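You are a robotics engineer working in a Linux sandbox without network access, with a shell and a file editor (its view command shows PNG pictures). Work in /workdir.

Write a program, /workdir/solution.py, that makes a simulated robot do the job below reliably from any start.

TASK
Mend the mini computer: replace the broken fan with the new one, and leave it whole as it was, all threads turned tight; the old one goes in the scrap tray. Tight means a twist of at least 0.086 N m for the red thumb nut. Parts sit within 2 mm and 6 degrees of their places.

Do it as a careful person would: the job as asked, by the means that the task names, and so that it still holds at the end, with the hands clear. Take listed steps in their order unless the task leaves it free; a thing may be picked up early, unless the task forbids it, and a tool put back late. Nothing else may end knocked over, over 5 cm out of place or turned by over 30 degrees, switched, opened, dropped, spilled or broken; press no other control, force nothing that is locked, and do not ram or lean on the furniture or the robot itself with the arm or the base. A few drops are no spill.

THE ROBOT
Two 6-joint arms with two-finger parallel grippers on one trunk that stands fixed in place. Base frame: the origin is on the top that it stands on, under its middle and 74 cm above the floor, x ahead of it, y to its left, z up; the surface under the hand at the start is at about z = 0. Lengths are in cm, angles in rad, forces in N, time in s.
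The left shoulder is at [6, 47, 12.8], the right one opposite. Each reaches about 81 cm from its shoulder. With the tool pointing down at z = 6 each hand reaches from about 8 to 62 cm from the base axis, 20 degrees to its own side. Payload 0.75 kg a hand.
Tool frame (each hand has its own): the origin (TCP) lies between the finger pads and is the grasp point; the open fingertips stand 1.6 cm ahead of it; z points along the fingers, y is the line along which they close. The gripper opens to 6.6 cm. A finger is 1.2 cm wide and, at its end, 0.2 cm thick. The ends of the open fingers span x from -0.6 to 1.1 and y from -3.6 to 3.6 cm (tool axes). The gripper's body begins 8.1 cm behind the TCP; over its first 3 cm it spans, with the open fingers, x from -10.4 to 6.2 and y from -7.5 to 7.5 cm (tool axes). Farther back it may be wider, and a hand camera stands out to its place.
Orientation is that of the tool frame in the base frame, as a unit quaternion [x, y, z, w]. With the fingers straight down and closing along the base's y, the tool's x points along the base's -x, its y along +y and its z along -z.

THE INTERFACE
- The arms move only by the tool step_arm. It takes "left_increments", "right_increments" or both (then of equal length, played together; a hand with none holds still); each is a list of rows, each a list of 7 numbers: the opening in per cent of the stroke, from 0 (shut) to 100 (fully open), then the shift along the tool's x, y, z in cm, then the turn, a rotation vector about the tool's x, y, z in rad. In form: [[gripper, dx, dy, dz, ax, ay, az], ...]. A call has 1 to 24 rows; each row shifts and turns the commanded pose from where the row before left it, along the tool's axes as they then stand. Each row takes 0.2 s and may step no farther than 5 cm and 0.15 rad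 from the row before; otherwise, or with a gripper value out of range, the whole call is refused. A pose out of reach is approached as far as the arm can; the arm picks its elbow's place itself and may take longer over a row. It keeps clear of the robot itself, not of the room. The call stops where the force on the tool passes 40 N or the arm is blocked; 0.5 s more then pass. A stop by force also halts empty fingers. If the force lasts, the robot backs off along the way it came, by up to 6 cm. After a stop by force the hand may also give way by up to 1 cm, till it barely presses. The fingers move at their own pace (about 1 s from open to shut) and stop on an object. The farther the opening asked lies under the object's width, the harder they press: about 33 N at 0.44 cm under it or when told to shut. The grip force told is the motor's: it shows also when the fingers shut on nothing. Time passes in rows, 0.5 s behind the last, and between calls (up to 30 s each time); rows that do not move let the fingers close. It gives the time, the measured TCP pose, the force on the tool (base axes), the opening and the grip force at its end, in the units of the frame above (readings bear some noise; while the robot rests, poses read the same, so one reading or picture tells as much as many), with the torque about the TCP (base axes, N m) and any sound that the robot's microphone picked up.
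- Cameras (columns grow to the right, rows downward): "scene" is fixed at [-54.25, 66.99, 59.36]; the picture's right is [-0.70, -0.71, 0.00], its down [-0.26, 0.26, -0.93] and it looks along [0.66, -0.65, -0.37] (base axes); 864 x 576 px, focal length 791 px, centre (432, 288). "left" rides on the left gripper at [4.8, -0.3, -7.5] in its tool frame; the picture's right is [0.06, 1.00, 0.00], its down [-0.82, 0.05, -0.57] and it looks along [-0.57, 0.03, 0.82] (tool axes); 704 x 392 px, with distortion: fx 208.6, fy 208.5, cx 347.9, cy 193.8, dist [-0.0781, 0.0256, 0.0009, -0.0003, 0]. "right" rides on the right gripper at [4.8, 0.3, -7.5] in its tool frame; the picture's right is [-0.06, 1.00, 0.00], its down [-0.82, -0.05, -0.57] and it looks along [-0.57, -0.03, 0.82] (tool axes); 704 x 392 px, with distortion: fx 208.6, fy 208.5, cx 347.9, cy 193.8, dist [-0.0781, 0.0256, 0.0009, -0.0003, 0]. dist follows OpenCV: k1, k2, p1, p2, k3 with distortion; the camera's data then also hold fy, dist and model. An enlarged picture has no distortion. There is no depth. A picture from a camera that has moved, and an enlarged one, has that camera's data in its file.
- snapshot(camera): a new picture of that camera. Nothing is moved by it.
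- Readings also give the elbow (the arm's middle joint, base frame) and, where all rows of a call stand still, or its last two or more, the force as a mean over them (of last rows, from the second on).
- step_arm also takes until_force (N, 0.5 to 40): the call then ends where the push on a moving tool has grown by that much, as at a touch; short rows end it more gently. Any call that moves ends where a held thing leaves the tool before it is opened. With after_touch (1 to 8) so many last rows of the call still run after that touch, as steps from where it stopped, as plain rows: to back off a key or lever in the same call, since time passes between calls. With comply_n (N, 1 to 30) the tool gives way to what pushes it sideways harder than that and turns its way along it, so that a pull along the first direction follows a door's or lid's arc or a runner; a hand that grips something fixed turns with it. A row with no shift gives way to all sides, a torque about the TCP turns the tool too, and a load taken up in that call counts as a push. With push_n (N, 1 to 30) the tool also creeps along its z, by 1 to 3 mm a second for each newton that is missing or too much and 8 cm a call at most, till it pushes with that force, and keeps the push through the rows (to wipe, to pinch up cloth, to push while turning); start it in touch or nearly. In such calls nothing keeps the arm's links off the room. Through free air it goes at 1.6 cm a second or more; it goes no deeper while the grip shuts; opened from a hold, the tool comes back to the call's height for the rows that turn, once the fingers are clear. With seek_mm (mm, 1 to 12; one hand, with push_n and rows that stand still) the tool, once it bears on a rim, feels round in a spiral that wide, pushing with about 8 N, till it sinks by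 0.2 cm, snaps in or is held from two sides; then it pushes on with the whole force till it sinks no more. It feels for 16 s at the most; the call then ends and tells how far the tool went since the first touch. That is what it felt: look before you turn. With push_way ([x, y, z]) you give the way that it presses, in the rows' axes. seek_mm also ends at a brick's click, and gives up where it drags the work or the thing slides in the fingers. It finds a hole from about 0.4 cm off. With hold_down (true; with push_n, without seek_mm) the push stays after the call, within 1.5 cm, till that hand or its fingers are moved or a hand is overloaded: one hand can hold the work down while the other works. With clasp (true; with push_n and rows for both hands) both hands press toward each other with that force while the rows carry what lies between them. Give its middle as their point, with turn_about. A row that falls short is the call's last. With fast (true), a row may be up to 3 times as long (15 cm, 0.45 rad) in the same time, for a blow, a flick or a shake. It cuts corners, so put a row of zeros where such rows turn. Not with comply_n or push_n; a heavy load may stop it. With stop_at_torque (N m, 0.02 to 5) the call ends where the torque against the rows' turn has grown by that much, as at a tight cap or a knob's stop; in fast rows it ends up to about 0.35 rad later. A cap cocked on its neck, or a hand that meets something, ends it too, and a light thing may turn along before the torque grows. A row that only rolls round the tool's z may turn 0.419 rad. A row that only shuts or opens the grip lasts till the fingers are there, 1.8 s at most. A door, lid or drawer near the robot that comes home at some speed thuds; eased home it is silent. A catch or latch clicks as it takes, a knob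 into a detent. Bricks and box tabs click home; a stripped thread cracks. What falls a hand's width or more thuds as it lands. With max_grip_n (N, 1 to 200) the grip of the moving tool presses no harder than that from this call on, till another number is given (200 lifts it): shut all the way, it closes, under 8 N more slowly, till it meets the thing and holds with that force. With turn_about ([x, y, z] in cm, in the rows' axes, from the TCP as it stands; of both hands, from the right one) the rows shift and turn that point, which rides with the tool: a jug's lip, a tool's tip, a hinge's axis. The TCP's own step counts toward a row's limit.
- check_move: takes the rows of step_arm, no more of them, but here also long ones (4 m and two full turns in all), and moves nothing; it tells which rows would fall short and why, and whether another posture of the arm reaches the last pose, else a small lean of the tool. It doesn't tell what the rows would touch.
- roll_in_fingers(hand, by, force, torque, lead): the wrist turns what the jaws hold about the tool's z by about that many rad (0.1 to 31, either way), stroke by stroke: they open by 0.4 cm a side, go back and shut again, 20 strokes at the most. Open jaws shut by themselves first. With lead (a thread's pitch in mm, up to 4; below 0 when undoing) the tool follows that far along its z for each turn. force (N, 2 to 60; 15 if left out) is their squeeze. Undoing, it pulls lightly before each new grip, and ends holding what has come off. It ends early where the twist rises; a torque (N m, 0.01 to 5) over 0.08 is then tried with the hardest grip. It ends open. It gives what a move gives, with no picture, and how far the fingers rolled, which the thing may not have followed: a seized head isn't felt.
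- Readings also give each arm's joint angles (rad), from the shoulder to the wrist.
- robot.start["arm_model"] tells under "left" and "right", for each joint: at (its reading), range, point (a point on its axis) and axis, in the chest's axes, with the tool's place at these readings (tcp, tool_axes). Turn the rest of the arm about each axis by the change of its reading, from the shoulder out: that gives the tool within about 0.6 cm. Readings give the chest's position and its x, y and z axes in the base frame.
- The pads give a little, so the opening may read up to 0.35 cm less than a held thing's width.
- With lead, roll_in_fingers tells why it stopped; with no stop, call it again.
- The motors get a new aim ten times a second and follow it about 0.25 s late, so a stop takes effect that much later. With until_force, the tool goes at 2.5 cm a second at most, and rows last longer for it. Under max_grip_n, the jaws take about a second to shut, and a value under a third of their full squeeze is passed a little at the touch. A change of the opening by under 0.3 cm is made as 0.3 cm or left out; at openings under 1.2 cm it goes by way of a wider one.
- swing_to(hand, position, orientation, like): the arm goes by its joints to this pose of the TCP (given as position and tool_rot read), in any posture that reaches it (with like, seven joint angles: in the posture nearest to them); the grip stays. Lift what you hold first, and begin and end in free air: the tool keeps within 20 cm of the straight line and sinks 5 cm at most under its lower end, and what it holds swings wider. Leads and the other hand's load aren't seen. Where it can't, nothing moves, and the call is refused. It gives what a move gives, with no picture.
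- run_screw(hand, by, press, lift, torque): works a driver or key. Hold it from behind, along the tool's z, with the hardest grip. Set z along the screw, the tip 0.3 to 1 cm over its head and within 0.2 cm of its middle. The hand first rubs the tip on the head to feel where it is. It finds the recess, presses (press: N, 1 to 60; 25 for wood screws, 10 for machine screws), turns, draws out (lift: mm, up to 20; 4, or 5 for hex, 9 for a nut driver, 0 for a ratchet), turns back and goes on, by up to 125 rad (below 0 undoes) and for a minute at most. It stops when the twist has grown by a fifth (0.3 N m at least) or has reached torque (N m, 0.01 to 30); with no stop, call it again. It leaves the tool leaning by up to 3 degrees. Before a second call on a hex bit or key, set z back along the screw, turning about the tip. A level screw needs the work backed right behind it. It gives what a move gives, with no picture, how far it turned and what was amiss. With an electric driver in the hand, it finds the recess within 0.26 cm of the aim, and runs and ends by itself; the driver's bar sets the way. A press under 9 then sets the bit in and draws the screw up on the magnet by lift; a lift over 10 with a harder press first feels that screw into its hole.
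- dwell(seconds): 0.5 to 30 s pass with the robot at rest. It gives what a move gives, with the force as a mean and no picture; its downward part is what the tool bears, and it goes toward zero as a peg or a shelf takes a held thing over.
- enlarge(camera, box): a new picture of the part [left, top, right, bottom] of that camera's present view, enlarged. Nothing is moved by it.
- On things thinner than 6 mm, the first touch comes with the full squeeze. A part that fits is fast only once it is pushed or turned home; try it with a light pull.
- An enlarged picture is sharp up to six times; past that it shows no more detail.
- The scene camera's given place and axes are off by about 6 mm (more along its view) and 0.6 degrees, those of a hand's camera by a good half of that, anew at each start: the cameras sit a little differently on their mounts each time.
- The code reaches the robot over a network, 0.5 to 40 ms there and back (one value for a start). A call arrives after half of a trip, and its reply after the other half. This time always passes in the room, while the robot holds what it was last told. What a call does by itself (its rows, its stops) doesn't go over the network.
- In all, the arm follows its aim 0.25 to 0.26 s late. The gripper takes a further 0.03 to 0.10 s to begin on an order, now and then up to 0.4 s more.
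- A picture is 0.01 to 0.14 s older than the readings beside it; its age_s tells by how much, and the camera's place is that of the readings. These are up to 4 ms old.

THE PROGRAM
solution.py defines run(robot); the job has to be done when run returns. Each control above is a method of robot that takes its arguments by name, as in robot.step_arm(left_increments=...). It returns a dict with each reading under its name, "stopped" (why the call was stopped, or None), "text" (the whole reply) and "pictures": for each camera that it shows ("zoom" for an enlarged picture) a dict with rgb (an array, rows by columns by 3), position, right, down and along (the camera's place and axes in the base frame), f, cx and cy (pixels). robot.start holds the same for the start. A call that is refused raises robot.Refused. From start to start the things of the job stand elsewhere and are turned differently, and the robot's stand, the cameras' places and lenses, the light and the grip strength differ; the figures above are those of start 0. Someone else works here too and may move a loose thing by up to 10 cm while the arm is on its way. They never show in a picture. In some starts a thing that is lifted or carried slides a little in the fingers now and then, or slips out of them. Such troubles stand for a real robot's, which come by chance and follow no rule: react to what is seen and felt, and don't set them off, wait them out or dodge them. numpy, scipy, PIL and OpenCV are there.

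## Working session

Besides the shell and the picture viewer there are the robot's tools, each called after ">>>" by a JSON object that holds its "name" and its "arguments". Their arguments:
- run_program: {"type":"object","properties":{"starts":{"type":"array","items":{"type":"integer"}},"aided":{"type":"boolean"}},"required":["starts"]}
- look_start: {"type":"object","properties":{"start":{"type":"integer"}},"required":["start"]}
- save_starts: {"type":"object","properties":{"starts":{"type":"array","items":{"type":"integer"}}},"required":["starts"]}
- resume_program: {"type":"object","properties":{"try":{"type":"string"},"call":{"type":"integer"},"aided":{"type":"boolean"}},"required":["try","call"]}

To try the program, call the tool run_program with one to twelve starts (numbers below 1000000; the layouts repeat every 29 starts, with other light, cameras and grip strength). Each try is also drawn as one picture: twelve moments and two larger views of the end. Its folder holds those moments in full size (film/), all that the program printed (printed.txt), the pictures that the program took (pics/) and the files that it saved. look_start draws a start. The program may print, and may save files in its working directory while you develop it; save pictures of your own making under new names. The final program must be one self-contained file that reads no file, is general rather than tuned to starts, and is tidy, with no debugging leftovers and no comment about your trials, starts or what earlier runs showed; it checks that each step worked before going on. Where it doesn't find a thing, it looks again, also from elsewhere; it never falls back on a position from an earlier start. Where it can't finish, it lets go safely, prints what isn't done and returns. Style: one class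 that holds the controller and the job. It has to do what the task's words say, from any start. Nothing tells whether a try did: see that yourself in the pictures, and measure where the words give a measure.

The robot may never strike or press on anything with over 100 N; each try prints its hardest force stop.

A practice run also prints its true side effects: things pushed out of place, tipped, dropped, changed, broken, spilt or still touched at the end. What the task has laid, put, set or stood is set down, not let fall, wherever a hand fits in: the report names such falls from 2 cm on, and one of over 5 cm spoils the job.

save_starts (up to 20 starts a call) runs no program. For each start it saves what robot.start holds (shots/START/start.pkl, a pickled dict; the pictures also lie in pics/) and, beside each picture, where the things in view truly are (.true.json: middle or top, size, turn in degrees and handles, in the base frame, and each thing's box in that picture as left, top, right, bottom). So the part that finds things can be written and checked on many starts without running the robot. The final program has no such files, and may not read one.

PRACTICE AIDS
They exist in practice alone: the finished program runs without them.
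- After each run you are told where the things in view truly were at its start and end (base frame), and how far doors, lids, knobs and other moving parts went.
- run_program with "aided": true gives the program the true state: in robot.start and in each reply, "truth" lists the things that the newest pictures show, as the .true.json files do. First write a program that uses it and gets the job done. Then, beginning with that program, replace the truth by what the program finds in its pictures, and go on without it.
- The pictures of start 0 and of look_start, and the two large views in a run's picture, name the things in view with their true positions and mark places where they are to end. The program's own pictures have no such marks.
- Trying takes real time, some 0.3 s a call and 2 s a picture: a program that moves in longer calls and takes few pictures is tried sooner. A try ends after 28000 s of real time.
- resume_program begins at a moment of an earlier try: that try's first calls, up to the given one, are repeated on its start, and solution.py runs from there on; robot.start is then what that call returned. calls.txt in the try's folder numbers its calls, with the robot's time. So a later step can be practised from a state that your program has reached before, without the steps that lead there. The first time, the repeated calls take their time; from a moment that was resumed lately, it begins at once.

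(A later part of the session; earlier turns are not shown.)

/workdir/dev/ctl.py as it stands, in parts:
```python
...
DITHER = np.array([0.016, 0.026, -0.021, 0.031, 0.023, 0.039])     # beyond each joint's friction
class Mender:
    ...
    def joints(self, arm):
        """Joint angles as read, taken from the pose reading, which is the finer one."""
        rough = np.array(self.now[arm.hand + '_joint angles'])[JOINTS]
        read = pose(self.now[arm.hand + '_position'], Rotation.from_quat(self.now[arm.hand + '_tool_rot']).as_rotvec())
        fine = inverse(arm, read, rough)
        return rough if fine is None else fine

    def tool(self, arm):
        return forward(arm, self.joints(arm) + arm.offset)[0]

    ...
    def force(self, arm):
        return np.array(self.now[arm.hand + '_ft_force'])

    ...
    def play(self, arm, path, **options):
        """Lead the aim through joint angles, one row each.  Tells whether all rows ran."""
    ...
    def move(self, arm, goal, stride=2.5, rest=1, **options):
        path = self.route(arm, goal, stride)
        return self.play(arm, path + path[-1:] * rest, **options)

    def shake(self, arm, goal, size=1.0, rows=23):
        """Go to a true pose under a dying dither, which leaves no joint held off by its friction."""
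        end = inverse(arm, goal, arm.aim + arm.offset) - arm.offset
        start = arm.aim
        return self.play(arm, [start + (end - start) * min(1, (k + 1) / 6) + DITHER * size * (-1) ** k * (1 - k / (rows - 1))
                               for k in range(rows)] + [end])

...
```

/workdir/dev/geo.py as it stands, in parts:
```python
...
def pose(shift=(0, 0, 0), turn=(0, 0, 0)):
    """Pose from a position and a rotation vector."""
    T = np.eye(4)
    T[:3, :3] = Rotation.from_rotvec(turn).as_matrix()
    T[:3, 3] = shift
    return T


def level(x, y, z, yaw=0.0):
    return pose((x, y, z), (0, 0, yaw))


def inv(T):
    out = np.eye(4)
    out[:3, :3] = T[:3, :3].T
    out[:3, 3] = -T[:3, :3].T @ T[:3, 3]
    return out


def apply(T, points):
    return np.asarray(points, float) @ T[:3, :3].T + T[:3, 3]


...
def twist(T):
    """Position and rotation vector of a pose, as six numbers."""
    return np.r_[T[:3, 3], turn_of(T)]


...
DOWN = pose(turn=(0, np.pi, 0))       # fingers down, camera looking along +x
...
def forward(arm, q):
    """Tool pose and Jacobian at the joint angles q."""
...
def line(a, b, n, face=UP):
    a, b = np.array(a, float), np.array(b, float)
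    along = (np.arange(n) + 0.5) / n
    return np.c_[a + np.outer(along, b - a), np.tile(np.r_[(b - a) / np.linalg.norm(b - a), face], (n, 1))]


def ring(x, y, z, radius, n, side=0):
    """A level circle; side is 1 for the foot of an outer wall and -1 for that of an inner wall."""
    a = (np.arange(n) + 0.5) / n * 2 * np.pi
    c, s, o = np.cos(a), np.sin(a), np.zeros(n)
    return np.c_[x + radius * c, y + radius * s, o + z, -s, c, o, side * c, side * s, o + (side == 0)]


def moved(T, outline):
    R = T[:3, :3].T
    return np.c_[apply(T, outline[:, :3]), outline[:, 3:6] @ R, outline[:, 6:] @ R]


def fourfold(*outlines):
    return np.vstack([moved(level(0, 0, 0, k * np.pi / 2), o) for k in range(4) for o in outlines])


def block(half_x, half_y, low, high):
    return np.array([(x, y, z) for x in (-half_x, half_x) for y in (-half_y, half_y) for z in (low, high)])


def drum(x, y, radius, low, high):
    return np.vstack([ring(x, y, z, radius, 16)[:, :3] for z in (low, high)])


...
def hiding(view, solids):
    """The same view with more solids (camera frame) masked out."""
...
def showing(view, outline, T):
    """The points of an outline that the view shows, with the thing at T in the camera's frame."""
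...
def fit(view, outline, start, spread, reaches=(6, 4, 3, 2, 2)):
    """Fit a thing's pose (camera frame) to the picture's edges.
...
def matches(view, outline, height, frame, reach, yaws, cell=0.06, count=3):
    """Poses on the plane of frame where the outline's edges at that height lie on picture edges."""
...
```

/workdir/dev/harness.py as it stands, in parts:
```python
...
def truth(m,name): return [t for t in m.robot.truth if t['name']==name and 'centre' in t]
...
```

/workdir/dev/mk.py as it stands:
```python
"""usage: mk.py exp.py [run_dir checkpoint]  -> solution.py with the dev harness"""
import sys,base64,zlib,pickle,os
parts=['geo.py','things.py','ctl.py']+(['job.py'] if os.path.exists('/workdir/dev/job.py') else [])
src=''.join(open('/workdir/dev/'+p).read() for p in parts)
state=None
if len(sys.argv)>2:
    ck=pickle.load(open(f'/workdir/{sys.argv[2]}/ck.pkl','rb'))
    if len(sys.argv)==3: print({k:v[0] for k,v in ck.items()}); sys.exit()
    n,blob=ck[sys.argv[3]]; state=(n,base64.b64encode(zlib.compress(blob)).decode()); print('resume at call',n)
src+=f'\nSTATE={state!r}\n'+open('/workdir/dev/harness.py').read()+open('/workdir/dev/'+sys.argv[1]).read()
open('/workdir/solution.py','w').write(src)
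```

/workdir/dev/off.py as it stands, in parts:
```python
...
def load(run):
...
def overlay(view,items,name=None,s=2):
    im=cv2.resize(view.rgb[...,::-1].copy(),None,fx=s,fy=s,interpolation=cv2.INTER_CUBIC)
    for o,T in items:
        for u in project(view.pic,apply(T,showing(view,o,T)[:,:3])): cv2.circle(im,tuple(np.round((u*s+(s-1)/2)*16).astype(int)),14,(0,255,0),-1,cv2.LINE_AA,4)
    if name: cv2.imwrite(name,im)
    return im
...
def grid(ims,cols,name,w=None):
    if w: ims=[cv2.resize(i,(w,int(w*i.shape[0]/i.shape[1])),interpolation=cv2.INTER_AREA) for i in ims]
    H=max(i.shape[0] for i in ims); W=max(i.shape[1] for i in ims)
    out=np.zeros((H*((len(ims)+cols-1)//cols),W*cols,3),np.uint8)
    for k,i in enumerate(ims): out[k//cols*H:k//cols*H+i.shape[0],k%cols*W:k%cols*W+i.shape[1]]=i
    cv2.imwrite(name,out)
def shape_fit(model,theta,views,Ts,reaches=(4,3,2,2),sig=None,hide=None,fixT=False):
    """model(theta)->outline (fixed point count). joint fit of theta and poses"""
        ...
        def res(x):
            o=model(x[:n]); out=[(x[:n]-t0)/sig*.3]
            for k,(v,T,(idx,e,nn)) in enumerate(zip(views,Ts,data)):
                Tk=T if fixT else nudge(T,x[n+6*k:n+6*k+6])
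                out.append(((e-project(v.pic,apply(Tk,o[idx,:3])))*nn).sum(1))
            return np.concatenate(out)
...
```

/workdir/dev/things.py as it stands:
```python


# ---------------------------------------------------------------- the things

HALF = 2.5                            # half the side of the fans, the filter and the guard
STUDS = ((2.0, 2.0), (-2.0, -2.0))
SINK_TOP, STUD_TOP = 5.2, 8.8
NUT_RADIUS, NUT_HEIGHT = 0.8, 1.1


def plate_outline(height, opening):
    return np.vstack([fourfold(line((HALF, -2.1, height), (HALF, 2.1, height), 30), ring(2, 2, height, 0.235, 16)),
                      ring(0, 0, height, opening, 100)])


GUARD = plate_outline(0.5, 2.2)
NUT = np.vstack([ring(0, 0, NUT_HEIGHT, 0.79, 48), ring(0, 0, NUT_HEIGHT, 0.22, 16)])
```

View /workdir/m2.png

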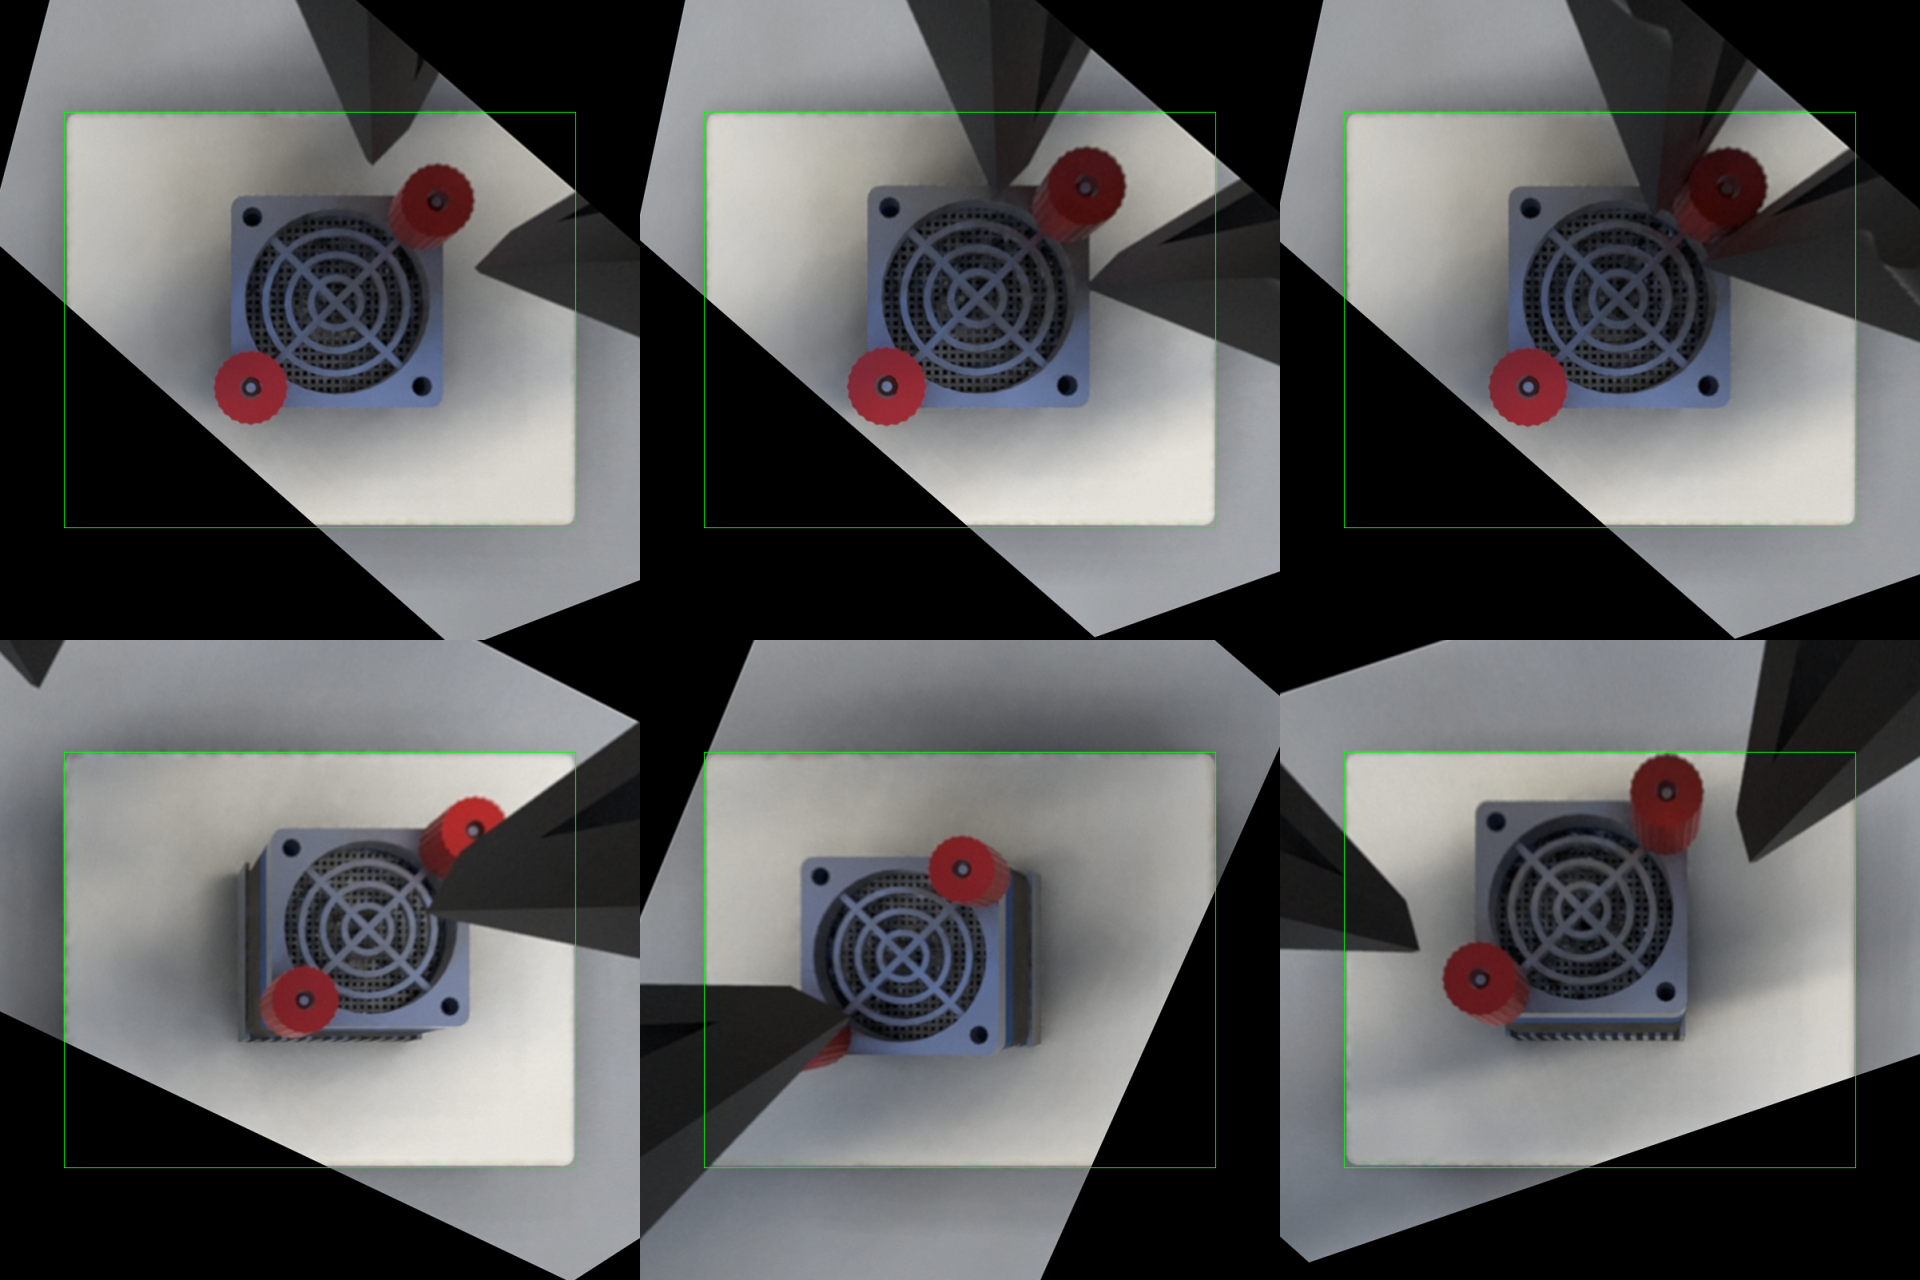

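```bash
cd /workdir; cat > dev/b3.py <<'EOF'
exec(open('/workdir/dev/off.py').read())
V=load('009_start13')
vs=[V[k] for k in ('n0','n1','n2','v2','v3','v4')]
Ts=pickle.load(open('dev/Ts.pkl','rb'))
def model(t):
    z=7.8+t[0]
    o=[fourfold(line((2.5,-2.1,7.8),(2.5,2.1,7.8),30),ring(2,2,7.8,t[1],16)),ring(0,0,7.8,t[2],100)]
    for r in t[3:6]:
        for s in(-1,1): o.append(ring(0,0,z,r+s*t[6],int(40)))
    for x,y in STUDS: o+=[ring(x,y,t[7]+.1,t[8],40),ring(x,y,t[7]+.1,t[9],16)]
    a,b,z=t[10:13]
    for s in(1,-1): o+=[line((s*a,-6,z),(s*a,6,z),50),line((-7.5,s*b,z),(7.5,s*b,z),60)]
    return np.vstack(o)
th,Ts2=shape_fit(model,[-0.173,0.216,2.177,0.597,1.145,1.692,0.09,8.773,0.775,0.222,7.95,6.45,3.95],vs,Ts,(5,4,3,2,2))
grid([overlay(v,[(model(th),T)]) for v,T in zip(vs,Ts2)],2,'m1.png',900)
for T,T2 in zip(Ts,Ts2): print(twist(inv(T@level(0,0,7.8))@T2@level(0,0,7.8)))
B=model(th)[-220:]
C=level(0,0,4)
for v,T in zip(vs,Ts2):
    w=hiding(v,[apply(T,block(2.9,2.9,4,9))])
    for sp in [(.5,.5,.5,.06,.06,.1),(.5,.5,.1,.005,.005,.1)]:
        Tb,s=fit(w,moved(inv(C),B),T@C,sp); print(round(s,2),twist(inv(T@level(0,0,8.8))@Tb@level(0,0,4.8)))
EOF
python3 dev/b3.py
```

```text
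theta [-0.173  0.215  2.177  0.596  1.145  1.693  0.09   8.774  0.775  0.224  7.977  6.463  3.97 ] median px 0.21
[ 0.001  0.001 -0.015  0.008 -0.006 -0.   ]
[ 0.     0.    -0.011  0.007 -0.006 -0.001]
[ 0.    -0.    -0.011  0.008 -0.007 -0.   ]
[-0.01  -0.006  0.025  0.002  0.003  0.002]
[ 0.006 -0.001  0.011  0.002 -0.001 -0.   ]
[-0.002  0.004 -0.009  0.005 -0.001 -0.002]
1.0 [ 0.008 -0.021 -0.003  0.003  0.     0.   ]
1.0 [ 0.006 -0.011 -0.003  0.002  0.     0.   ]
1.0 [ 0.003 -0.016 -0.002  0.002 -0.    -0.   ]
1.0 [ 0.002 -0.008 -0.001  0.001  0.    -0.   ]
1.0 [ 0.005 -0.017 -0.001  0.002  0.     0.   ]
1.0 [ 0.004 -0.009 -0.001  0.001  0.    -0.   ]
1.0 [-0.01   0.059  0.017 -0.008  0.    -0.002]
1.0 [-0.014  0.041  0.011 -0.006 -0.001 -0.001]
1.0 [ 0.016 -0.017 -0.005  0.002  0.001  0.001]
1.0 [ 0.015 -0.005 -0.003  0.001  0.001  0.   ]
1.0 [-0.006  0.013  0.    -0.002 -0.001  0.   ]
1.0 [-0.004  0.01  -0.    -0.002 -0.001  0.   ]
```

```bash
cd /workdir; cat > dev/things.py <<'EOF'


# ---------------------------------------------------------------- the things

HALF = 2.5                            # half the side of the fans, the filter and the guard
STUDS = ((2.0, 2.0), (-2.0, -2.0))
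CASE_TOP, SINK_TOP, STUD_TOP = 3.97, 5.2, 8.8
NUT_RADIUS, NUT_HEIGHT = 0.8, 1.1


def plate_outline(height, opening):
    return np.vstack([fourfold(line((HALF, -2.1, height), (HALF, 2.1, height), 30), ring(2, 2, height, 0.22, 16)),
                      ring(0, 0, height, opening, 100)])


CASE = np.vstack([side for s in (1, -1) for side in (
    line((s * 7.975, -6, CASE_TOP), (s * 7.975, 6, CASE_TOP), 50),
    line((-7.5, s * 6.47, CASE_TOP), (7.5, s * 6.47, CASE_TOP), 60))])
GUARD = np.vstack([plate_outline(0.5, 2.18)]
                  + [ring(0, 0, 0.33, r + s, n) for r, n in ((0.6, 16), (1.145, 28), (1.69, 40)) for s in (-0.09, 0.09)])
NUT = np.vstack([ring(0, 0, NUT_HEIGHT - 0.02, 0.78, 48), ring(0, 0, NUT_HEIGHT - 0.02, 0.225, 16)])
EOF
cat > dev/b4.py <<'EOF'
exec(open('/workdir/dev/off.py').read())
import time
V=load('009_start13')
G=moved(level(0,0,7.3),GUARD); N=np.vstack([moved(level(x,y,7.8),NUT) for x,y in STUDS])
C=level(0,0,7.8)
def parts(v,T,case):
    o=[showing(hiding(v,[apply(T,drum(x,y,.8,7.8,8.9)) for x,y in STUDS]),G,T),showing(v,N,T)]
    if case: o.append(showing(hiding(v,[apply(T,block(2.9,2.9,4,9))]),CASE,T))
    return moved(inv(C),np.vstack(o))
rng=np.random.default_rng(0)
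for k in ['v0','v1','v2','v3','v4','n0','n2']:
    v=V[k]; res=[]
    for trial in range(8):
        # wrong camera: tilt error up to 6 deg, position error 1 cm
        T0=v.T
        cam=inv(T0)@pose(rng.normal(0,.7,3),rng.normal(0,.05,3)); v.camera=cam
        t0=time.time(); best=[]
        for dz in (-1,0,1):
            W,sc=matches(v,np.vstack([G,N]),7.8,level(0,0,dz),3.5,np.radians(np.arange(-12,13,4)),count=1)[0]
            T=inv(cam)@W
            Tc,s=fit(v,parts(v,T,0),T@C,(.5,.5,1,.08,.08,.1),(8,6,4,3,2,2)); T=Tc@inv(C)
            Tc,s2=fit(v,parts(v,T,1),Tc,(.5,.5,1,.08,.08,.1),(8,5,3,2,2)); T=Tc@inv(C)
            best.append((s2,s,sc,T))
        s2,s,sc,T=max(best,key=lambda b:b[0])
        res.append(np.r_[[b[0] for b in best],twist(inv(v.T@C)@T@C)])
    print(k,round(time.time()-t0,2)); print(np.array(res))
EOF
python3 dev/b4.py
```

```text
v0 0.25
[[ 0.935  0.935  0.328 -0.014  0.076 -0.048 -0.078  0.029 -0.   ]
 [ 0.379  0.34   0.933 -0.014  0.077 -0.048 -0.078  0.029 -0.   ]
 [ 0.367  0.934  0.937 -0.014  0.076 -0.049 -0.078  0.029 -0.   ]
 [ 0.939  0.937  0.934 -0.014  0.076 -0.048 -0.077  0.029 -0.   ]
 [ 0.358  0.938  0.934 -0.014  0.076 -0.048 -0.078  0.029 -0.   ]
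 [ 0.938  0.937  0.934 -0.014  0.076 -0.048 -0.078  0.029 -0.   ]
 [ 0.933  0.935  0.277 -0.014  0.076 -0.048 -0.078  0.029 -0.   ]
 [ 0.379  0.934  0.935 -0.014  0.076 -0.048 -0.078  0.029 -0.   ]]
v1 0.43
[[ 0.327  0.314  0.958 -0.002  0.117 -0.05  -0.059  0.018  0.006]
 [ 0.963  0.955  0.18  -0.002  0.118 -0.05  -0.059  0.018  0.006]
 [ 0.961  0.32   0.229 -0.002  0.118 -0.05  -0.059  0.018  0.006]
 [ 0.282  0.306  0.96  -0.002  0.118 -0.05  -0.059  0.018  0.006]
 [ 0.963  0.34   0.265 -0.002  0.118 -0.05  -0.059  0.018  0.006]
 [ 0.292  0.342  0.965 -0.002  0.118 -0.05  -0.059  0.018  0.006]
 [ 0.96   0.313  0.254 -0.002  0.117 -0.05  -0.059  0.018  0.006]
 [ 0.306  0.319  0.963 -0.002  0.118 -0.05  -0.059  0.018  0.006]]
v2 0.24
[[ 0.324  0.374  0.944 -0.039 -0.027  0.103  0.001  0.008  0.004]
 [ 0.357  0.946  0.37  -0.039 -0.027  0.102  0.001  0.007  0.004]
 [ 0.375  0.951  0.951 -0.039 -0.027  0.103  0.001  0.008  0.004]
 [ 0.951  0.253  0.198 -0.039 -0.027  0.102  0.001  0.008  0.004]
 [ 0.255  0.339  0.947 -0.039 -0.027  0.103  0.001  0.008  0.004]
 [ 0.252  0.366  0.949 -0.039 -0.027  0.103  0.001  0.008  0.004]
 [ 0.277  0.947  0.235 -0.039 -0.027  0.103  0.001  0.008  0.004]
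 [ 0.383  0.949  0.391 -0.039 -0.027  0.103  0.001  0.008  0.004]]
v3 0.21
[[ 0.387  0.32   0.967  0.    -0.005  0.011  0.012  0.005 -0.003]
 [ 0.346  0.399  0.965  0.001 -0.005  0.011  0.012  0.004 -0.003]
 [ 0.325  0.337  0.293 -0.323 -0.16  -1.334 -0.031 -0.128  0.028]
 [ 0.968  0.384  0.345  0.    -0.005  0.011  0.012  0.004 -0.003]
 [ 0.316  0.965  0.325  0.    -0.005  0.011  0.012  0.005 -0.003]
 [ 0.317  0.965  0.279  0.    -0.005  0.011  0.012  0.004 -0.003]
 [ 0.967  0.967  0.214  0.    -0.005  0.011  0.012  0.004 -0.003]
 [ 0.264  0.967  0.965  0.    -0.005  0.011  0.012  0.004 -0.003]]
v4 0.23
[[ 0.934  0.934  0.25   0.001  0.007 -0.02   0.012  0.01   0.   ]
 [ 0.32   0.335  0.935  0.001  0.006 -0.02   0.012  0.01   0.   ]
 [ 0.311  0.932  0.348  0.001  0.006 -0.019  0.012  0.01   0.   ]
 [ 0.256  0.326  0.93   0.001  0.007 -0.02   0.012  0.01   0.001]
 [ 0.935  0.297  0.199  0.001  0.006 -0.019  0.012  0.01   0.   ]
 [ 0.326  0.934  0.241  0.001  0.006 -0.019  0.012  0.01   0.   ]
 [ 0.311  0.312  0.934  0.001  0.006 -0.02   0.012  0.01   0.   ]
 [ 0.245  0.288  0.934  0.001  0.007 -0.02   0.012  0.01   0.   ]]
n0 0.24
[[ 0.922  0.924  0.244  0.001 -0.001  0.001  0.011 -0.004  0.   ]
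 [ 0.279  0.255  0.926  0.001 -0.001  0.001  0.011 -0.004  0.   ]
 [ 0.921  0.288  0.213  0.001 -0.001  0.001  0.01  -0.004  0.   ]
 [ 0.345  0.303  0.926  0.001 -0.001  0.001  0.011 -0.005  0.   ]
 [ 0.28   0.329  0.926  0.001 -0.001  0.002  0.011 -0.004  0.   ]
 [ 0.24   0.279  0.924  0.001 -0.001  0.002  0.011 -0.004  0.   ]
 [ 0.289  0.924  0.248  0.001 -0.001  0.002  0.011 -0.004  0.   ]
 [ 0.261  0.303  0.926  0.001 -0.001  0.001  0.011 -0.005  0.   ]]
n2 0.21
[[ 0.298  0.314  0.885 -0.003 -0.003  0.001  0.016 -0.013  0.001]
 [ 0.309  0.878  0.182 -0.003 -0.003  0.001  0.016 -0.013  0.001]
 [ 0.287  0.302  0.879 -0.003 -0.003  0.001  0.016 -0.013  0.001]
 [ 0.325  0.883  0.195 -0.003 -0.003  0.001  0.016 -0.013  0.001]
 [ 0.876  0.195  0.207 -0.003 -0.003  0.001  0.016 -0.013  0.001]
 [ 0.331  0.879  0.191 -0.003 -0.003  0.001  0.016 -0.013  0.001]
 [ 0.322  0.883  0.188 -0.003 -0.003  0.001  0.016 -0.013  0.001]
 [ 0.881  0.178  0.171 -0.003 -0.003  0.001  0.016 -0.013  0.001]]
```

```bash
cd /workdir
cat > dev/x3.py <<'EOF'
def exp(m):
    L,R=m.left,m.right
    t=truth(m,'mini computer')[0]; P=level(*t['centre'][:2],0,np.radians(t['yaw']))
    m.move(R,level(28,-40,28)@DOWN)
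    G=level(P[0,3],P[1,3],13)@DOWN
    m.move(L,G); m.shake(L,G); m.shake(L,G)
    base=L.aim.copy(); rng=np.random.default_rng(0)
    T,J=forward(L,m.joints(L)); print('q',m.joints(L),'lever',np.linalg.norm(J[:3],axis=0)); print(J[:3])
    for js in ([3,4,5],[0],[1]):
      for rows,size in ((23,1.),(11,1.),(23,.6)):
        out=[];oth=[]
        for n in range(8):
            mask=np.zeros(6); mask[js]=1
            c=base+mask*rng.uniform(-.006,.006,6); q0=m.joints(L)
            m.play(L,[c+mask*DITHER*size*(-1)**k*(1-k/rows) for k in range(rows)]+[c])
            q=m.joints(L); out.append((q-c)[js]*1e3); oth.append(np.abs((q-q0)*(1-mask)).max()*1e3)
        print(js,rows,size,'mean',np.mean(out,0),'sd',np.std(out,0),'others',np.round(oth,1))
    m.shake(L,G); p0=m.tool(L); q0=m.joints(L)
    for n in range(14):
        m.play(L,[L.aim+np.array([0,.001,0,0,0,0])*k for k in (1,2,3)])
        print(n,(m.tool(L)-p0)[:3,3]*10,(m.joints(L)-q0)*1e3,m.force(L))
    for n in range(14):
        m.play(L,[L.aim-np.array([0,.001,0,0,0,0])*k for k in (1,2,3)])
        print(n,(m.tool(L)-p0)[:3,3]*10,(m.joints(L)-q0)*1e3,m.force(L))
EOF
python3 dev/mk.py x3.py
```

```text
(no output)
```

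>>> {"name": "run_program", "arguments": {"starts": [13,6], "aided": true}}

```text
start 13: the program ran to its end; ended at 379 s after 105 calls; force stops 0; side effects: none; picture: runs/012_start13/film.png
truly, at the start (base frame, cm): mini computer middle [22.1, 8.7, 4.4], turned -104.0 degrees; new fan middle [18.7, -8.7, 0.8], turned -28.0 degrees; dust filter middle [22.1, 8.7, 7.0], turned -104.0 degrees; finger guard middle [22.1, 8.7, 7.5], turned -104.0 degrees; red thumb nut middle [20.6, 11.2, 8.3], turned -104.0 degrees; red thumb nut middle [23.5, 6.3, 8.3], turned -104.0 degrees; broken fan middle [22.1, 8.7, 5.9], turned -104.0 degrees; scrap tray top [34.9, -15.4, 0.4], turned 165.0 degrees; scrap tray middle [34.9, -15.4, 1.4], turned 165.0 degrees; leaflet middle [55.8, 5.5, 13.3], turned -89.0 degrees
truly, at the end (base frame, cm): mini computer middle [22.1, 8.7, 4.4], turned -104.0 degrees; new fan middle [18.7, -8.7, 0.8], turned -28.0 degrees; dust filter middle [22.1, 8.7, 7.0], turned -104.0 degrees; finger guard middle [22.1, 8.7, 7.5], turned -104.0 degrees; red thumb nut middle [20.6, 11.2, 8.3], turned -104.0 degrees; red thumb nut middle [23.5, 6.3, 8.3], turned -104.0 degrees; broken fan middle [22.1, 8.7, 5.9], turned -104.0 degrees; scrap tray top [34.9, -15.4, 0.4], turned 165.0 degrees; scrap tray middle [34.9, -15.4, 1.4], turned 165.0 degrees; leaflet middle [55.8, 5.5, 13.3], turned -89.0 degrees
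n [7.902] sd [2.339] others [4.4 5.6 4.4 2.8 3.  8.  5.  2.2]
[1] 11 1.0 mean [13.719] sd [1.755] others [3.2 4.5 7.2 7.5 5.8 3.1 7.  7.5]
[1] 23 0.6 mean [13.468] sd [2.142] others [5.  7.4 4.1 5.5 5.3 3.6 2.3 3. ]
0 [ 0.1 -0.1  0.2] [-0.495 -0.942  0.656  0.791 -1.561 -0.7  ] [-0.6  2.  -0.8]
1 [ 0.2 -0.8  0.1] [ 0.439 -0.342  0.111 -0.306 -4.229  0.525] [-0.9  0.  -0.6]
2 [ 0.7 -1.6  0.2] [ 0.219 -0.311 -0.308 -0.621 -8.305  0.394] [-0.8  0.9  0.1]
3 [ 0.8 -1.6  0.2] [-0.    -0.187 -0.487 -0.622 -8.249  0.174] [-1.1  1.2  0.8]
4 [ 1.  -2.1  0.1] [ -0.346   0.443  -1.067   0.176 -10.146  -0.38 ] [-0.5  0.4  0. ]
5 [ 0.7 -0.7 -1. ] [-0.015  3.327 -1.384 -1.91  -2.715  0.495] [-1.1  2.2 -0.2]
6 [ 0.8 -0.8 -1.2] [-0.142  3.924 -1.563 -1.913 -3.134  0.371] [-0.5  1.9  0.6]
7 [ 0.2 -1.5 -3. ] [ 0.066  7.86  -1.068  1.904 -6.019 -0.418] [-1.1  0.1  1.3]
8 [ 0.7 -2.4 -4.3] [-0.201 12.315 -3.085  1.898 -8.458 -0.679] [-1.6 -0.1  1.9]
9 [ 0.5 -1.4 -5.7] [-0.82  13.282  0.413  2.19  -8.462 -1.372] [-2.3  2.7  0.7]
10 [ 0.5 -1.9 -7.2] [-0.501 19.011 -2.734  2.503 -6.582 -1.135] [-0.7  1.5  0.2]
11 [-0.1 -0.1 -9.5] [ 0.842 23.953 -1.716 -1.138  1.146  1.197] [-2.8  4.7 -1.3]
12 [  0.5  -1.2 -10.1] [ 0.178 27.306 -4.647 -0.369 -1.124  0.329] [-0.4  2.2  0.2]
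13 [  0.9  -1.7 -10.2] [-0.08  26.497 -3.206 -0.725 -6.221 -1.821] [-0.4 -0.4  0.9]
0 [  0.9  -1.5 -10.3] [-0.277 26.011 -2.137 -0.698 -6.801 -0.023] [-0.9  1.8  0.2]
1 [  0.4  -1.  -10.3] [-0.15  25.608 -1.481  0.416 -4.437 -0.206] [-2.2  3.   0. ]
2 [  0.   -0.3 -10.4] [ 0.304 27.206 -3.332 -0.053  2.121  0.367] [-0.2  1.9 -0.2]
3 [  0.   -1.6 -10.5] [ 0.034 26.38  -1.959  3.13  -5.802 -0.766] [ 0.8 -2.2  0.1]
4 [  0.3  -1.5 -10.5] [ 0.174 25.96  -1.351  1.191 -6.764 -2.091] [ 0.1 -2.5 -0.1]
5 [  0.2  -1.2 -10.3] [-0.037 27.625 -4.408  1.529 -0.911 -0.402] [-0.6  0.7 -1.2]
6 [  0.5  -1.7 -10.3] [-0.094 26.599 -2.996  1.218 -5.757 -0.368] [ 1.5 -5.3 -0.9]
7 [  0.4  -1.4 -10.1] [ 0.213 26.587 -3.628  0.43  -3.268  0.15 ] [ 0.3 -1.2 -0.7]
8 [-0.2  0.1 -9.8] [-0.856 24.523 -1.482  2.601  1.881 -1.513] [ 0.1 -0.6 -2.3]
9 [ 0.6 -0.9 -7.4] [-0.523 19.931 -3.282  0.068 -1.424 -2.503] [ 0.8 -2.5 -1.3]
10 [ 0.6 -0.7 -6.6] [-1.071 17.41  -2.387  0.854 -1.643 -3.266] [ 1.4 -4.  -0.7]
11 [ 0.5 -0.4 -6.3] [-0.762 17.307 -3.238  0.063  1.155 -2.75 ] [ 0.  -1.9 -1.8]
12 [ 1.3 -1.3 -4.2] [-1.408 13.272 -4.757 -0.552 -2.217 -3.24 ] [ 1.2 -3.5 -0.1]
13 [ 1.3 -1.2 -4. ] [-1.5   12.794 -4.75  -0.553 -1.747 -3.333] [ 1.1 -2.8 -2. ]

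start 6: the program ran to its end; ended at 382 s after 105 calls; force stops 0; side effects: none; picture: runs/012_start6/film.png
truly, at the start (base frame, cm): mini computer middle [34.5, -0.6, 4.4], turned -98.0 degrees; new fan middle [14.4, -1.6, 0.8], turned 46.0 degrees; dust filter middle [34.5, -0.6, 7.0], turned -98.0 degrees; finger guard middle [34.5, -0.6, 7.5], turned -98.0 degrees; red thumb nut middle [32.8, 1.6, 8.3], turned -98.0 degrees; red thumb nut middle [36.3, -2.9, 8.3], turned -98.0 degrees; broken fan middle [34.5, -0.6, 5.9], turned -98.0 degrees; scrap tray top [34.8, -19.6, 0.4], turned -54.0 degrees; scrap tray middle [34.8, -19.6, 1.4], turned -54.0 degrees; leaflet middle [58.3, 7.4, 13.3], turned -81.0 degrees
truly, at the end (base frame, cm): mini computer middle [34.5, -0.6, 4.4], turned -98.0 degrees; new fan middle [14.4, -1.6, 0.8], turned 46.0 degrees; dust filter middle [34.5, -0.6, 7.0], turned -98.0 degrees; finger guard middle [34.5, -0.6, 7.5], turned -98.0 degrees; red thumb nut middle [32.8, 1.6, 8.3], turned -98.0 degrees; red thumb nut middle [36.3, -2.9, 8.3], turned -98.0 degrees; broken fan middle [34.5, -0.6, 5.9], turned -98.0 degrees; scrap tray top [34.8, -19.6, 0.4], turned -54.0 degrees; scrap tray middle [34.8, -19.6, 1.4], turned -54.0 degrees; leaflet middle [58.3, 7.4, 13.3], turned -81.0 degrees

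[1] 11 1.0 mean [23.768] sd [4.673] others [ 9.5 10.2 20.9  3.   7.9 23.4  2.4  6.9]
[1] 23 0.6 mean [27.789] sd [4.304] others [10.4  3.6 11.4  6.9 15.  17.2  3.8  5.4]
0 [-0.8  1.5 -5. ] [  0.092  -4.307  24.968  -0.706 -11.744  -0.007] [-3.   3.  -2.3]
1 [-0.7  1.6 -3.8] [-0.153 -3.486 19.4   -0.71  -6.997 -0.251] [-2.2  3.7 -1.5]
2 [-0.7  1.5 -1.4] [-0.061 -0.425  5.58  -0.708  3.762 -0.155] [-2.4  4.3 -1.5]
3 [-0.7  1.6 -4.1] [ 0.215 -1.057 15.858 -1.744 -4.17  -0.013] [-3.1  4.8 -0.8]
4 [-0.3  1.1 -3.5] [-0.672 -0.867 13.447  0.324 -5.376 -0.637] [-1.2  2.   0.4]
5 [-0.6  1.5 -3.6] [-0.214 -2.209 16.326 -0.711 -5.2   -0.311] [-2.7  3.5 -0.9]
6 [ 0.   0.5 -4.4] [ -0.703  -3.464  21.316   0.678 -15.106  -0.638] [ 1.2 -3.2  2.3]
7 [-0.1  1.4 -9. ] [-0.509 17.005 -1.58  -1.783  6.865 -0.742] [-2.6  3.  -0.3]
8 [ 0.3  0.7 -9.2] [ 0.007 14.449  3.824 -3.143 -1.472 -0.396] [ 1.3 -2.7  2.6]
9 [ -0.2   2.2 -13.3] [-0.6   17.114 12.772 -3.183 -1.427 -0.991] [-6.3  9.2 -2.1]
10 [  0.1   1.7 -13.3] [-0.722 14.685 17.257 -2.83  -7.941 -1.065] [-2.6  3.4  0.9]
11 [  0.1   1.  -14.1] [-0.081 18.832 12.103 -2.809 -6.932 -0.423] [-3.   4.6 -0.3]
12 [  0.3   0.7 -15.8] [ -0.111  20.354  14.92   -2.809 -11.271  -0.445] [-0.3  0.9  1.7]
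13 [ -0.5   1.7 -19.4] [-0.409 27.665 13.459 -1.115 -4.432 -0.547] [-3.1  5.6 -1.5]
0 [ -0.4   1.7 -18.6] [-0.561 28.69   8.84  -1.122 -0.837 -0.699] [-5.4  9.2 -2.6]
1 [ -0.3   1.1 -17.6] [-0.894 28.548  5.663  0.949 -0.943 -0.787] [ 1.1 -1.3  0.5]
2 [ -0.6   1.6 -17.6] [-0.167 29.345  4.249 -1.104  3.098 -0.304] [-0.7  0.3 -1.1]
3 [ -0.1   1.3 -22.9] [ -0.65   29.607  21.49   -1.126 -14.405  -0.788] [ 5.  -8.5  0.8]
4 [ -0.5   2.1 -22.5] [-0.65  29.822 19.885 -1.481 -8.559 -0.825] [ 0.   0.2 -2.1]
5 [ -0.7   2.  -19.4] [-0.256 31.921  5.532 -1.462  3.695 -0.435] [-0.7  1.8 -1.6]
6 [ -0.1   1.3 -19.8] [ -0.774  24.69   20.304  -0.775 -12.758  -0.876] [ 4.1 -7.  -0.1]
7 [ -0.4   1.7 -16.9] [-0.32  25.608  8.906 -1.798 -0.566 -0.541] [-0.6  0.4 -1.4]
8 [  0.3   0.9 -15.2] [-1.14  25.553  3.154 -0.431 -0.928 -1.198] [ 6.4 -9.4  0.8]
9 [ -0.5   2.  -14.2] [-0.202 20.9    8.698 -2.481  1.606 -0.51 ] [-0.4  1.5 -3.1]
10 [ 0.3  0.6 -9.9] [ -0.385  23.581 -11.006  -1.779   9.715  -0.619] [ 4.7 -7.9  1.5]
11 [ 0.2  0.8 -9.7] [-0.416 21.9   -8.493 -1.78   8.883 -0.649] [ 2.1 -5.   0. ]
12 [ 0.4  0.5 -8.8] [-0.328 13.86   3.567 -2.109 -2.339 -0.6  ] [ 3.5 -6.3 -0.3]
13 [-0.2  1.5 -6.8] [-0.574 10.715  2.837 -1.428  4.28  -0.761] [-2.   1.8 -2.6]
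```

```bash
cd /workdir; head -14 runs/012_start13/printed.txt; head -14 runs/012_start6/printed.txt; tail -5 runs/012_start13/calls.txt | cut -c1-400
```

```text
q [ 1.176  0.235  1.599 -0.01   1.312  1.176] lever [41.644 41.644 40.075 19.305 19.974  0.013]
[[-38.36    0.004 -10.691 -17.839  -7.636  -0.001]
 [-16.21   -0.009  25.652  -7.378  18.457   0.013]
 [ -0.    -41.644 -28.873  -0.198   0.089   0.   ]]
[3, 4, 5] 23 1.0 mean [-8.03   0.749  3.596] sd [1.144 1.902 1.719] others [0.5 1.2 1.3 3.9 2.3 2.5 1.4 2.5]
[3, 4, 5] 11 1.0 mean [-8.088 -0.934  4.022] sd [1.239 2.703 2.026] others [0.6 0.8 1.8 1.9 1.6 1.1 3.7 2.8]
[3, 4, 5] 23 0.6 mean [-7.499 -2.537  5.005] sd [1.234 3.035 2.056] others [1.2 0.3 2.1 0.9 1.2 2.4 6.2 0.4]
[0] 23 1.0 mean [3.648] sd [1.174] others [10.2  2.4  3.5  2.3  4.5  5.4  1.9  2.2]
[0] 11 1.0 mean [4.79] sd [1.73] others [ 2.1  3.2  5.2  3.5  1.9  4.  10.6  3.7]
[0] 23 0.6 mean [5.658] sd [1.711] others [4.7 1.7 5.3 2.7 5.3 5.5 2.7 4.9]
[1] 23 1.0 mean [7.902] sd [2.339] others [4.4 5.6 4.4 2.8 3.  8.  5.  2.2]
[1] 11 1.0 mean [13.719] sd [1.755] others [3.2 4.5 7.2 7.5 5.8 3.1 7.  7.5]
[1] 23 0.6 mean [13.468] sd [2.142] others [5.  7.4 4.1 5.5 5.3 3.6 2.3 3. ]
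0 [ 0.1 -0.1  0.2] [-0.495 -0.942  0.656  0.791 -1.561 -0.7  ] [-0.6  2.  -0.8]
q [ 1.032  0.819  0.622 -0.005  1.707  1.033] lever [55.615 55.615 33.718 19.795 19.975  0.012]
[[-47.68    0.015  -8.261 -16.983 -10.26   -0.006]
 [-28.63   -0.026  13.82  -10.169  17.138   0.011]
 [ -0.    -55.615 -29.626  -0.108   0.127   0.   ]]
[3, 4, 5] 23 1.0 mean [-4.106 11.257 -1.744] sd [1.337 6.303 2.156] others [ 4.1  1.9  2.2  7.1  5.7 26.1 27.7 20.9]
[3, 4, 5] 11 1.0 mean [-4.596 13.469 -3.294] sd [1.835 5.81  2.013] others [12.   1.3  2.8 11.7  0.6 12.2  9.  16.9]
[3, 4, 5] 23 0.6 mean [-4.734 11.491 -2.495] sd [1.785 5.453 0.944] others [12.8 10.1  5.7  2.  13.   7.1  9.9  1.5]
[0] 23 1.0 mean [-1.647] sd [1.062] others [ 4.6  3.7  4.6 13.6 11.1  3.4  1.4  2.7]
[0] 11 1.0 mean [-0.142] sd [1.107] others [ 9.  16.5  8.3 15.8  4.1 11.5  6.7  7.6]
[0] 23 0.6 mean [0.807] sd [0.971] others [3.8 3.  5.3 5.1 3.1 3.  6.6 7.7]
[1] 23 1.0 mean [20.51] sd [5.404] others [ 4.8  6.2 15.4  3.4 12.6  2.8  8.4 16.1]
[1] 11 1.0 mean [23.768] sd [4.673] others [ 9.5 10.2 20.9  3.   7.9 23.4  2.4  6.9]
[1] 23 0.6 mean [27.789] sd [4.304] others [10.4  3.6 11.4  6.9 15.  17.2  3.8  5.4]
0 [-0.8  1.5 -5. ] [  0.092  -4.307  24.968  -0.706 -11.744  -0.007] [-3.   3.  -2.3]
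101 374.3 s step_arm
102 375.4 s step_arm
103 376.5 s step_arm
104 377.7 s step_arm
105 378.8 s step_arm
```

```bash
cd /workdir; cat > dev/x4.py <<'EOF'
def exp(m):
    L,R=m.left,m.right
    t=truth(m,'mini computer')[0]; P=level(*t['centre'][:2],0,np.radians(t['yaw']))
    m.move(R,level(28,-40,28)@DOWN)
    G=level(P[0,3],P[1,3],13)@DOWN
    m.move(L,G); m.shake(L,G)
    p0=m.tool(L); q0=m.joints(L)
    def show(tag): print(tag,m.now['t'],((m.tool(L)-p0)[:3,3]*10).round(1),((m.joints(L)-q0)*1e3).round(1),m.force(L))
    for n in range(6): m.now=m.robot.dwell(seconds=.5+.13*n); show('dwell')
    m.now=m.robot.dwell(seconds=10); show('dwell10')
    for n in range(5): m.now=m.robot.step_arm(left_increments=[[100,0,0,0,0,0,0]]*(n+1)); show('zero')
    for n in range(5): m.now=m.robot.step_arm(left_increments=[[100,0,0,.001*(-1)**n,0,0,0]]); show('tiny')
    for n in range(4): m.now=m.robot.dwell(seconds=.5+.13*n); show('dwell')
    for n in range(4): m.now=m.robot.step_arm(left_increments=[[100,0,0,0,0,0,.1*(-1)**n]]); show('roll')
    for n in range(3): m.now=m.robot.step_arm(right_increments=[[100,0,0,1,0,0,0]]); show('other')
EOF
python3 dev/mk.py x4.py
```

```text
(no output)
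```

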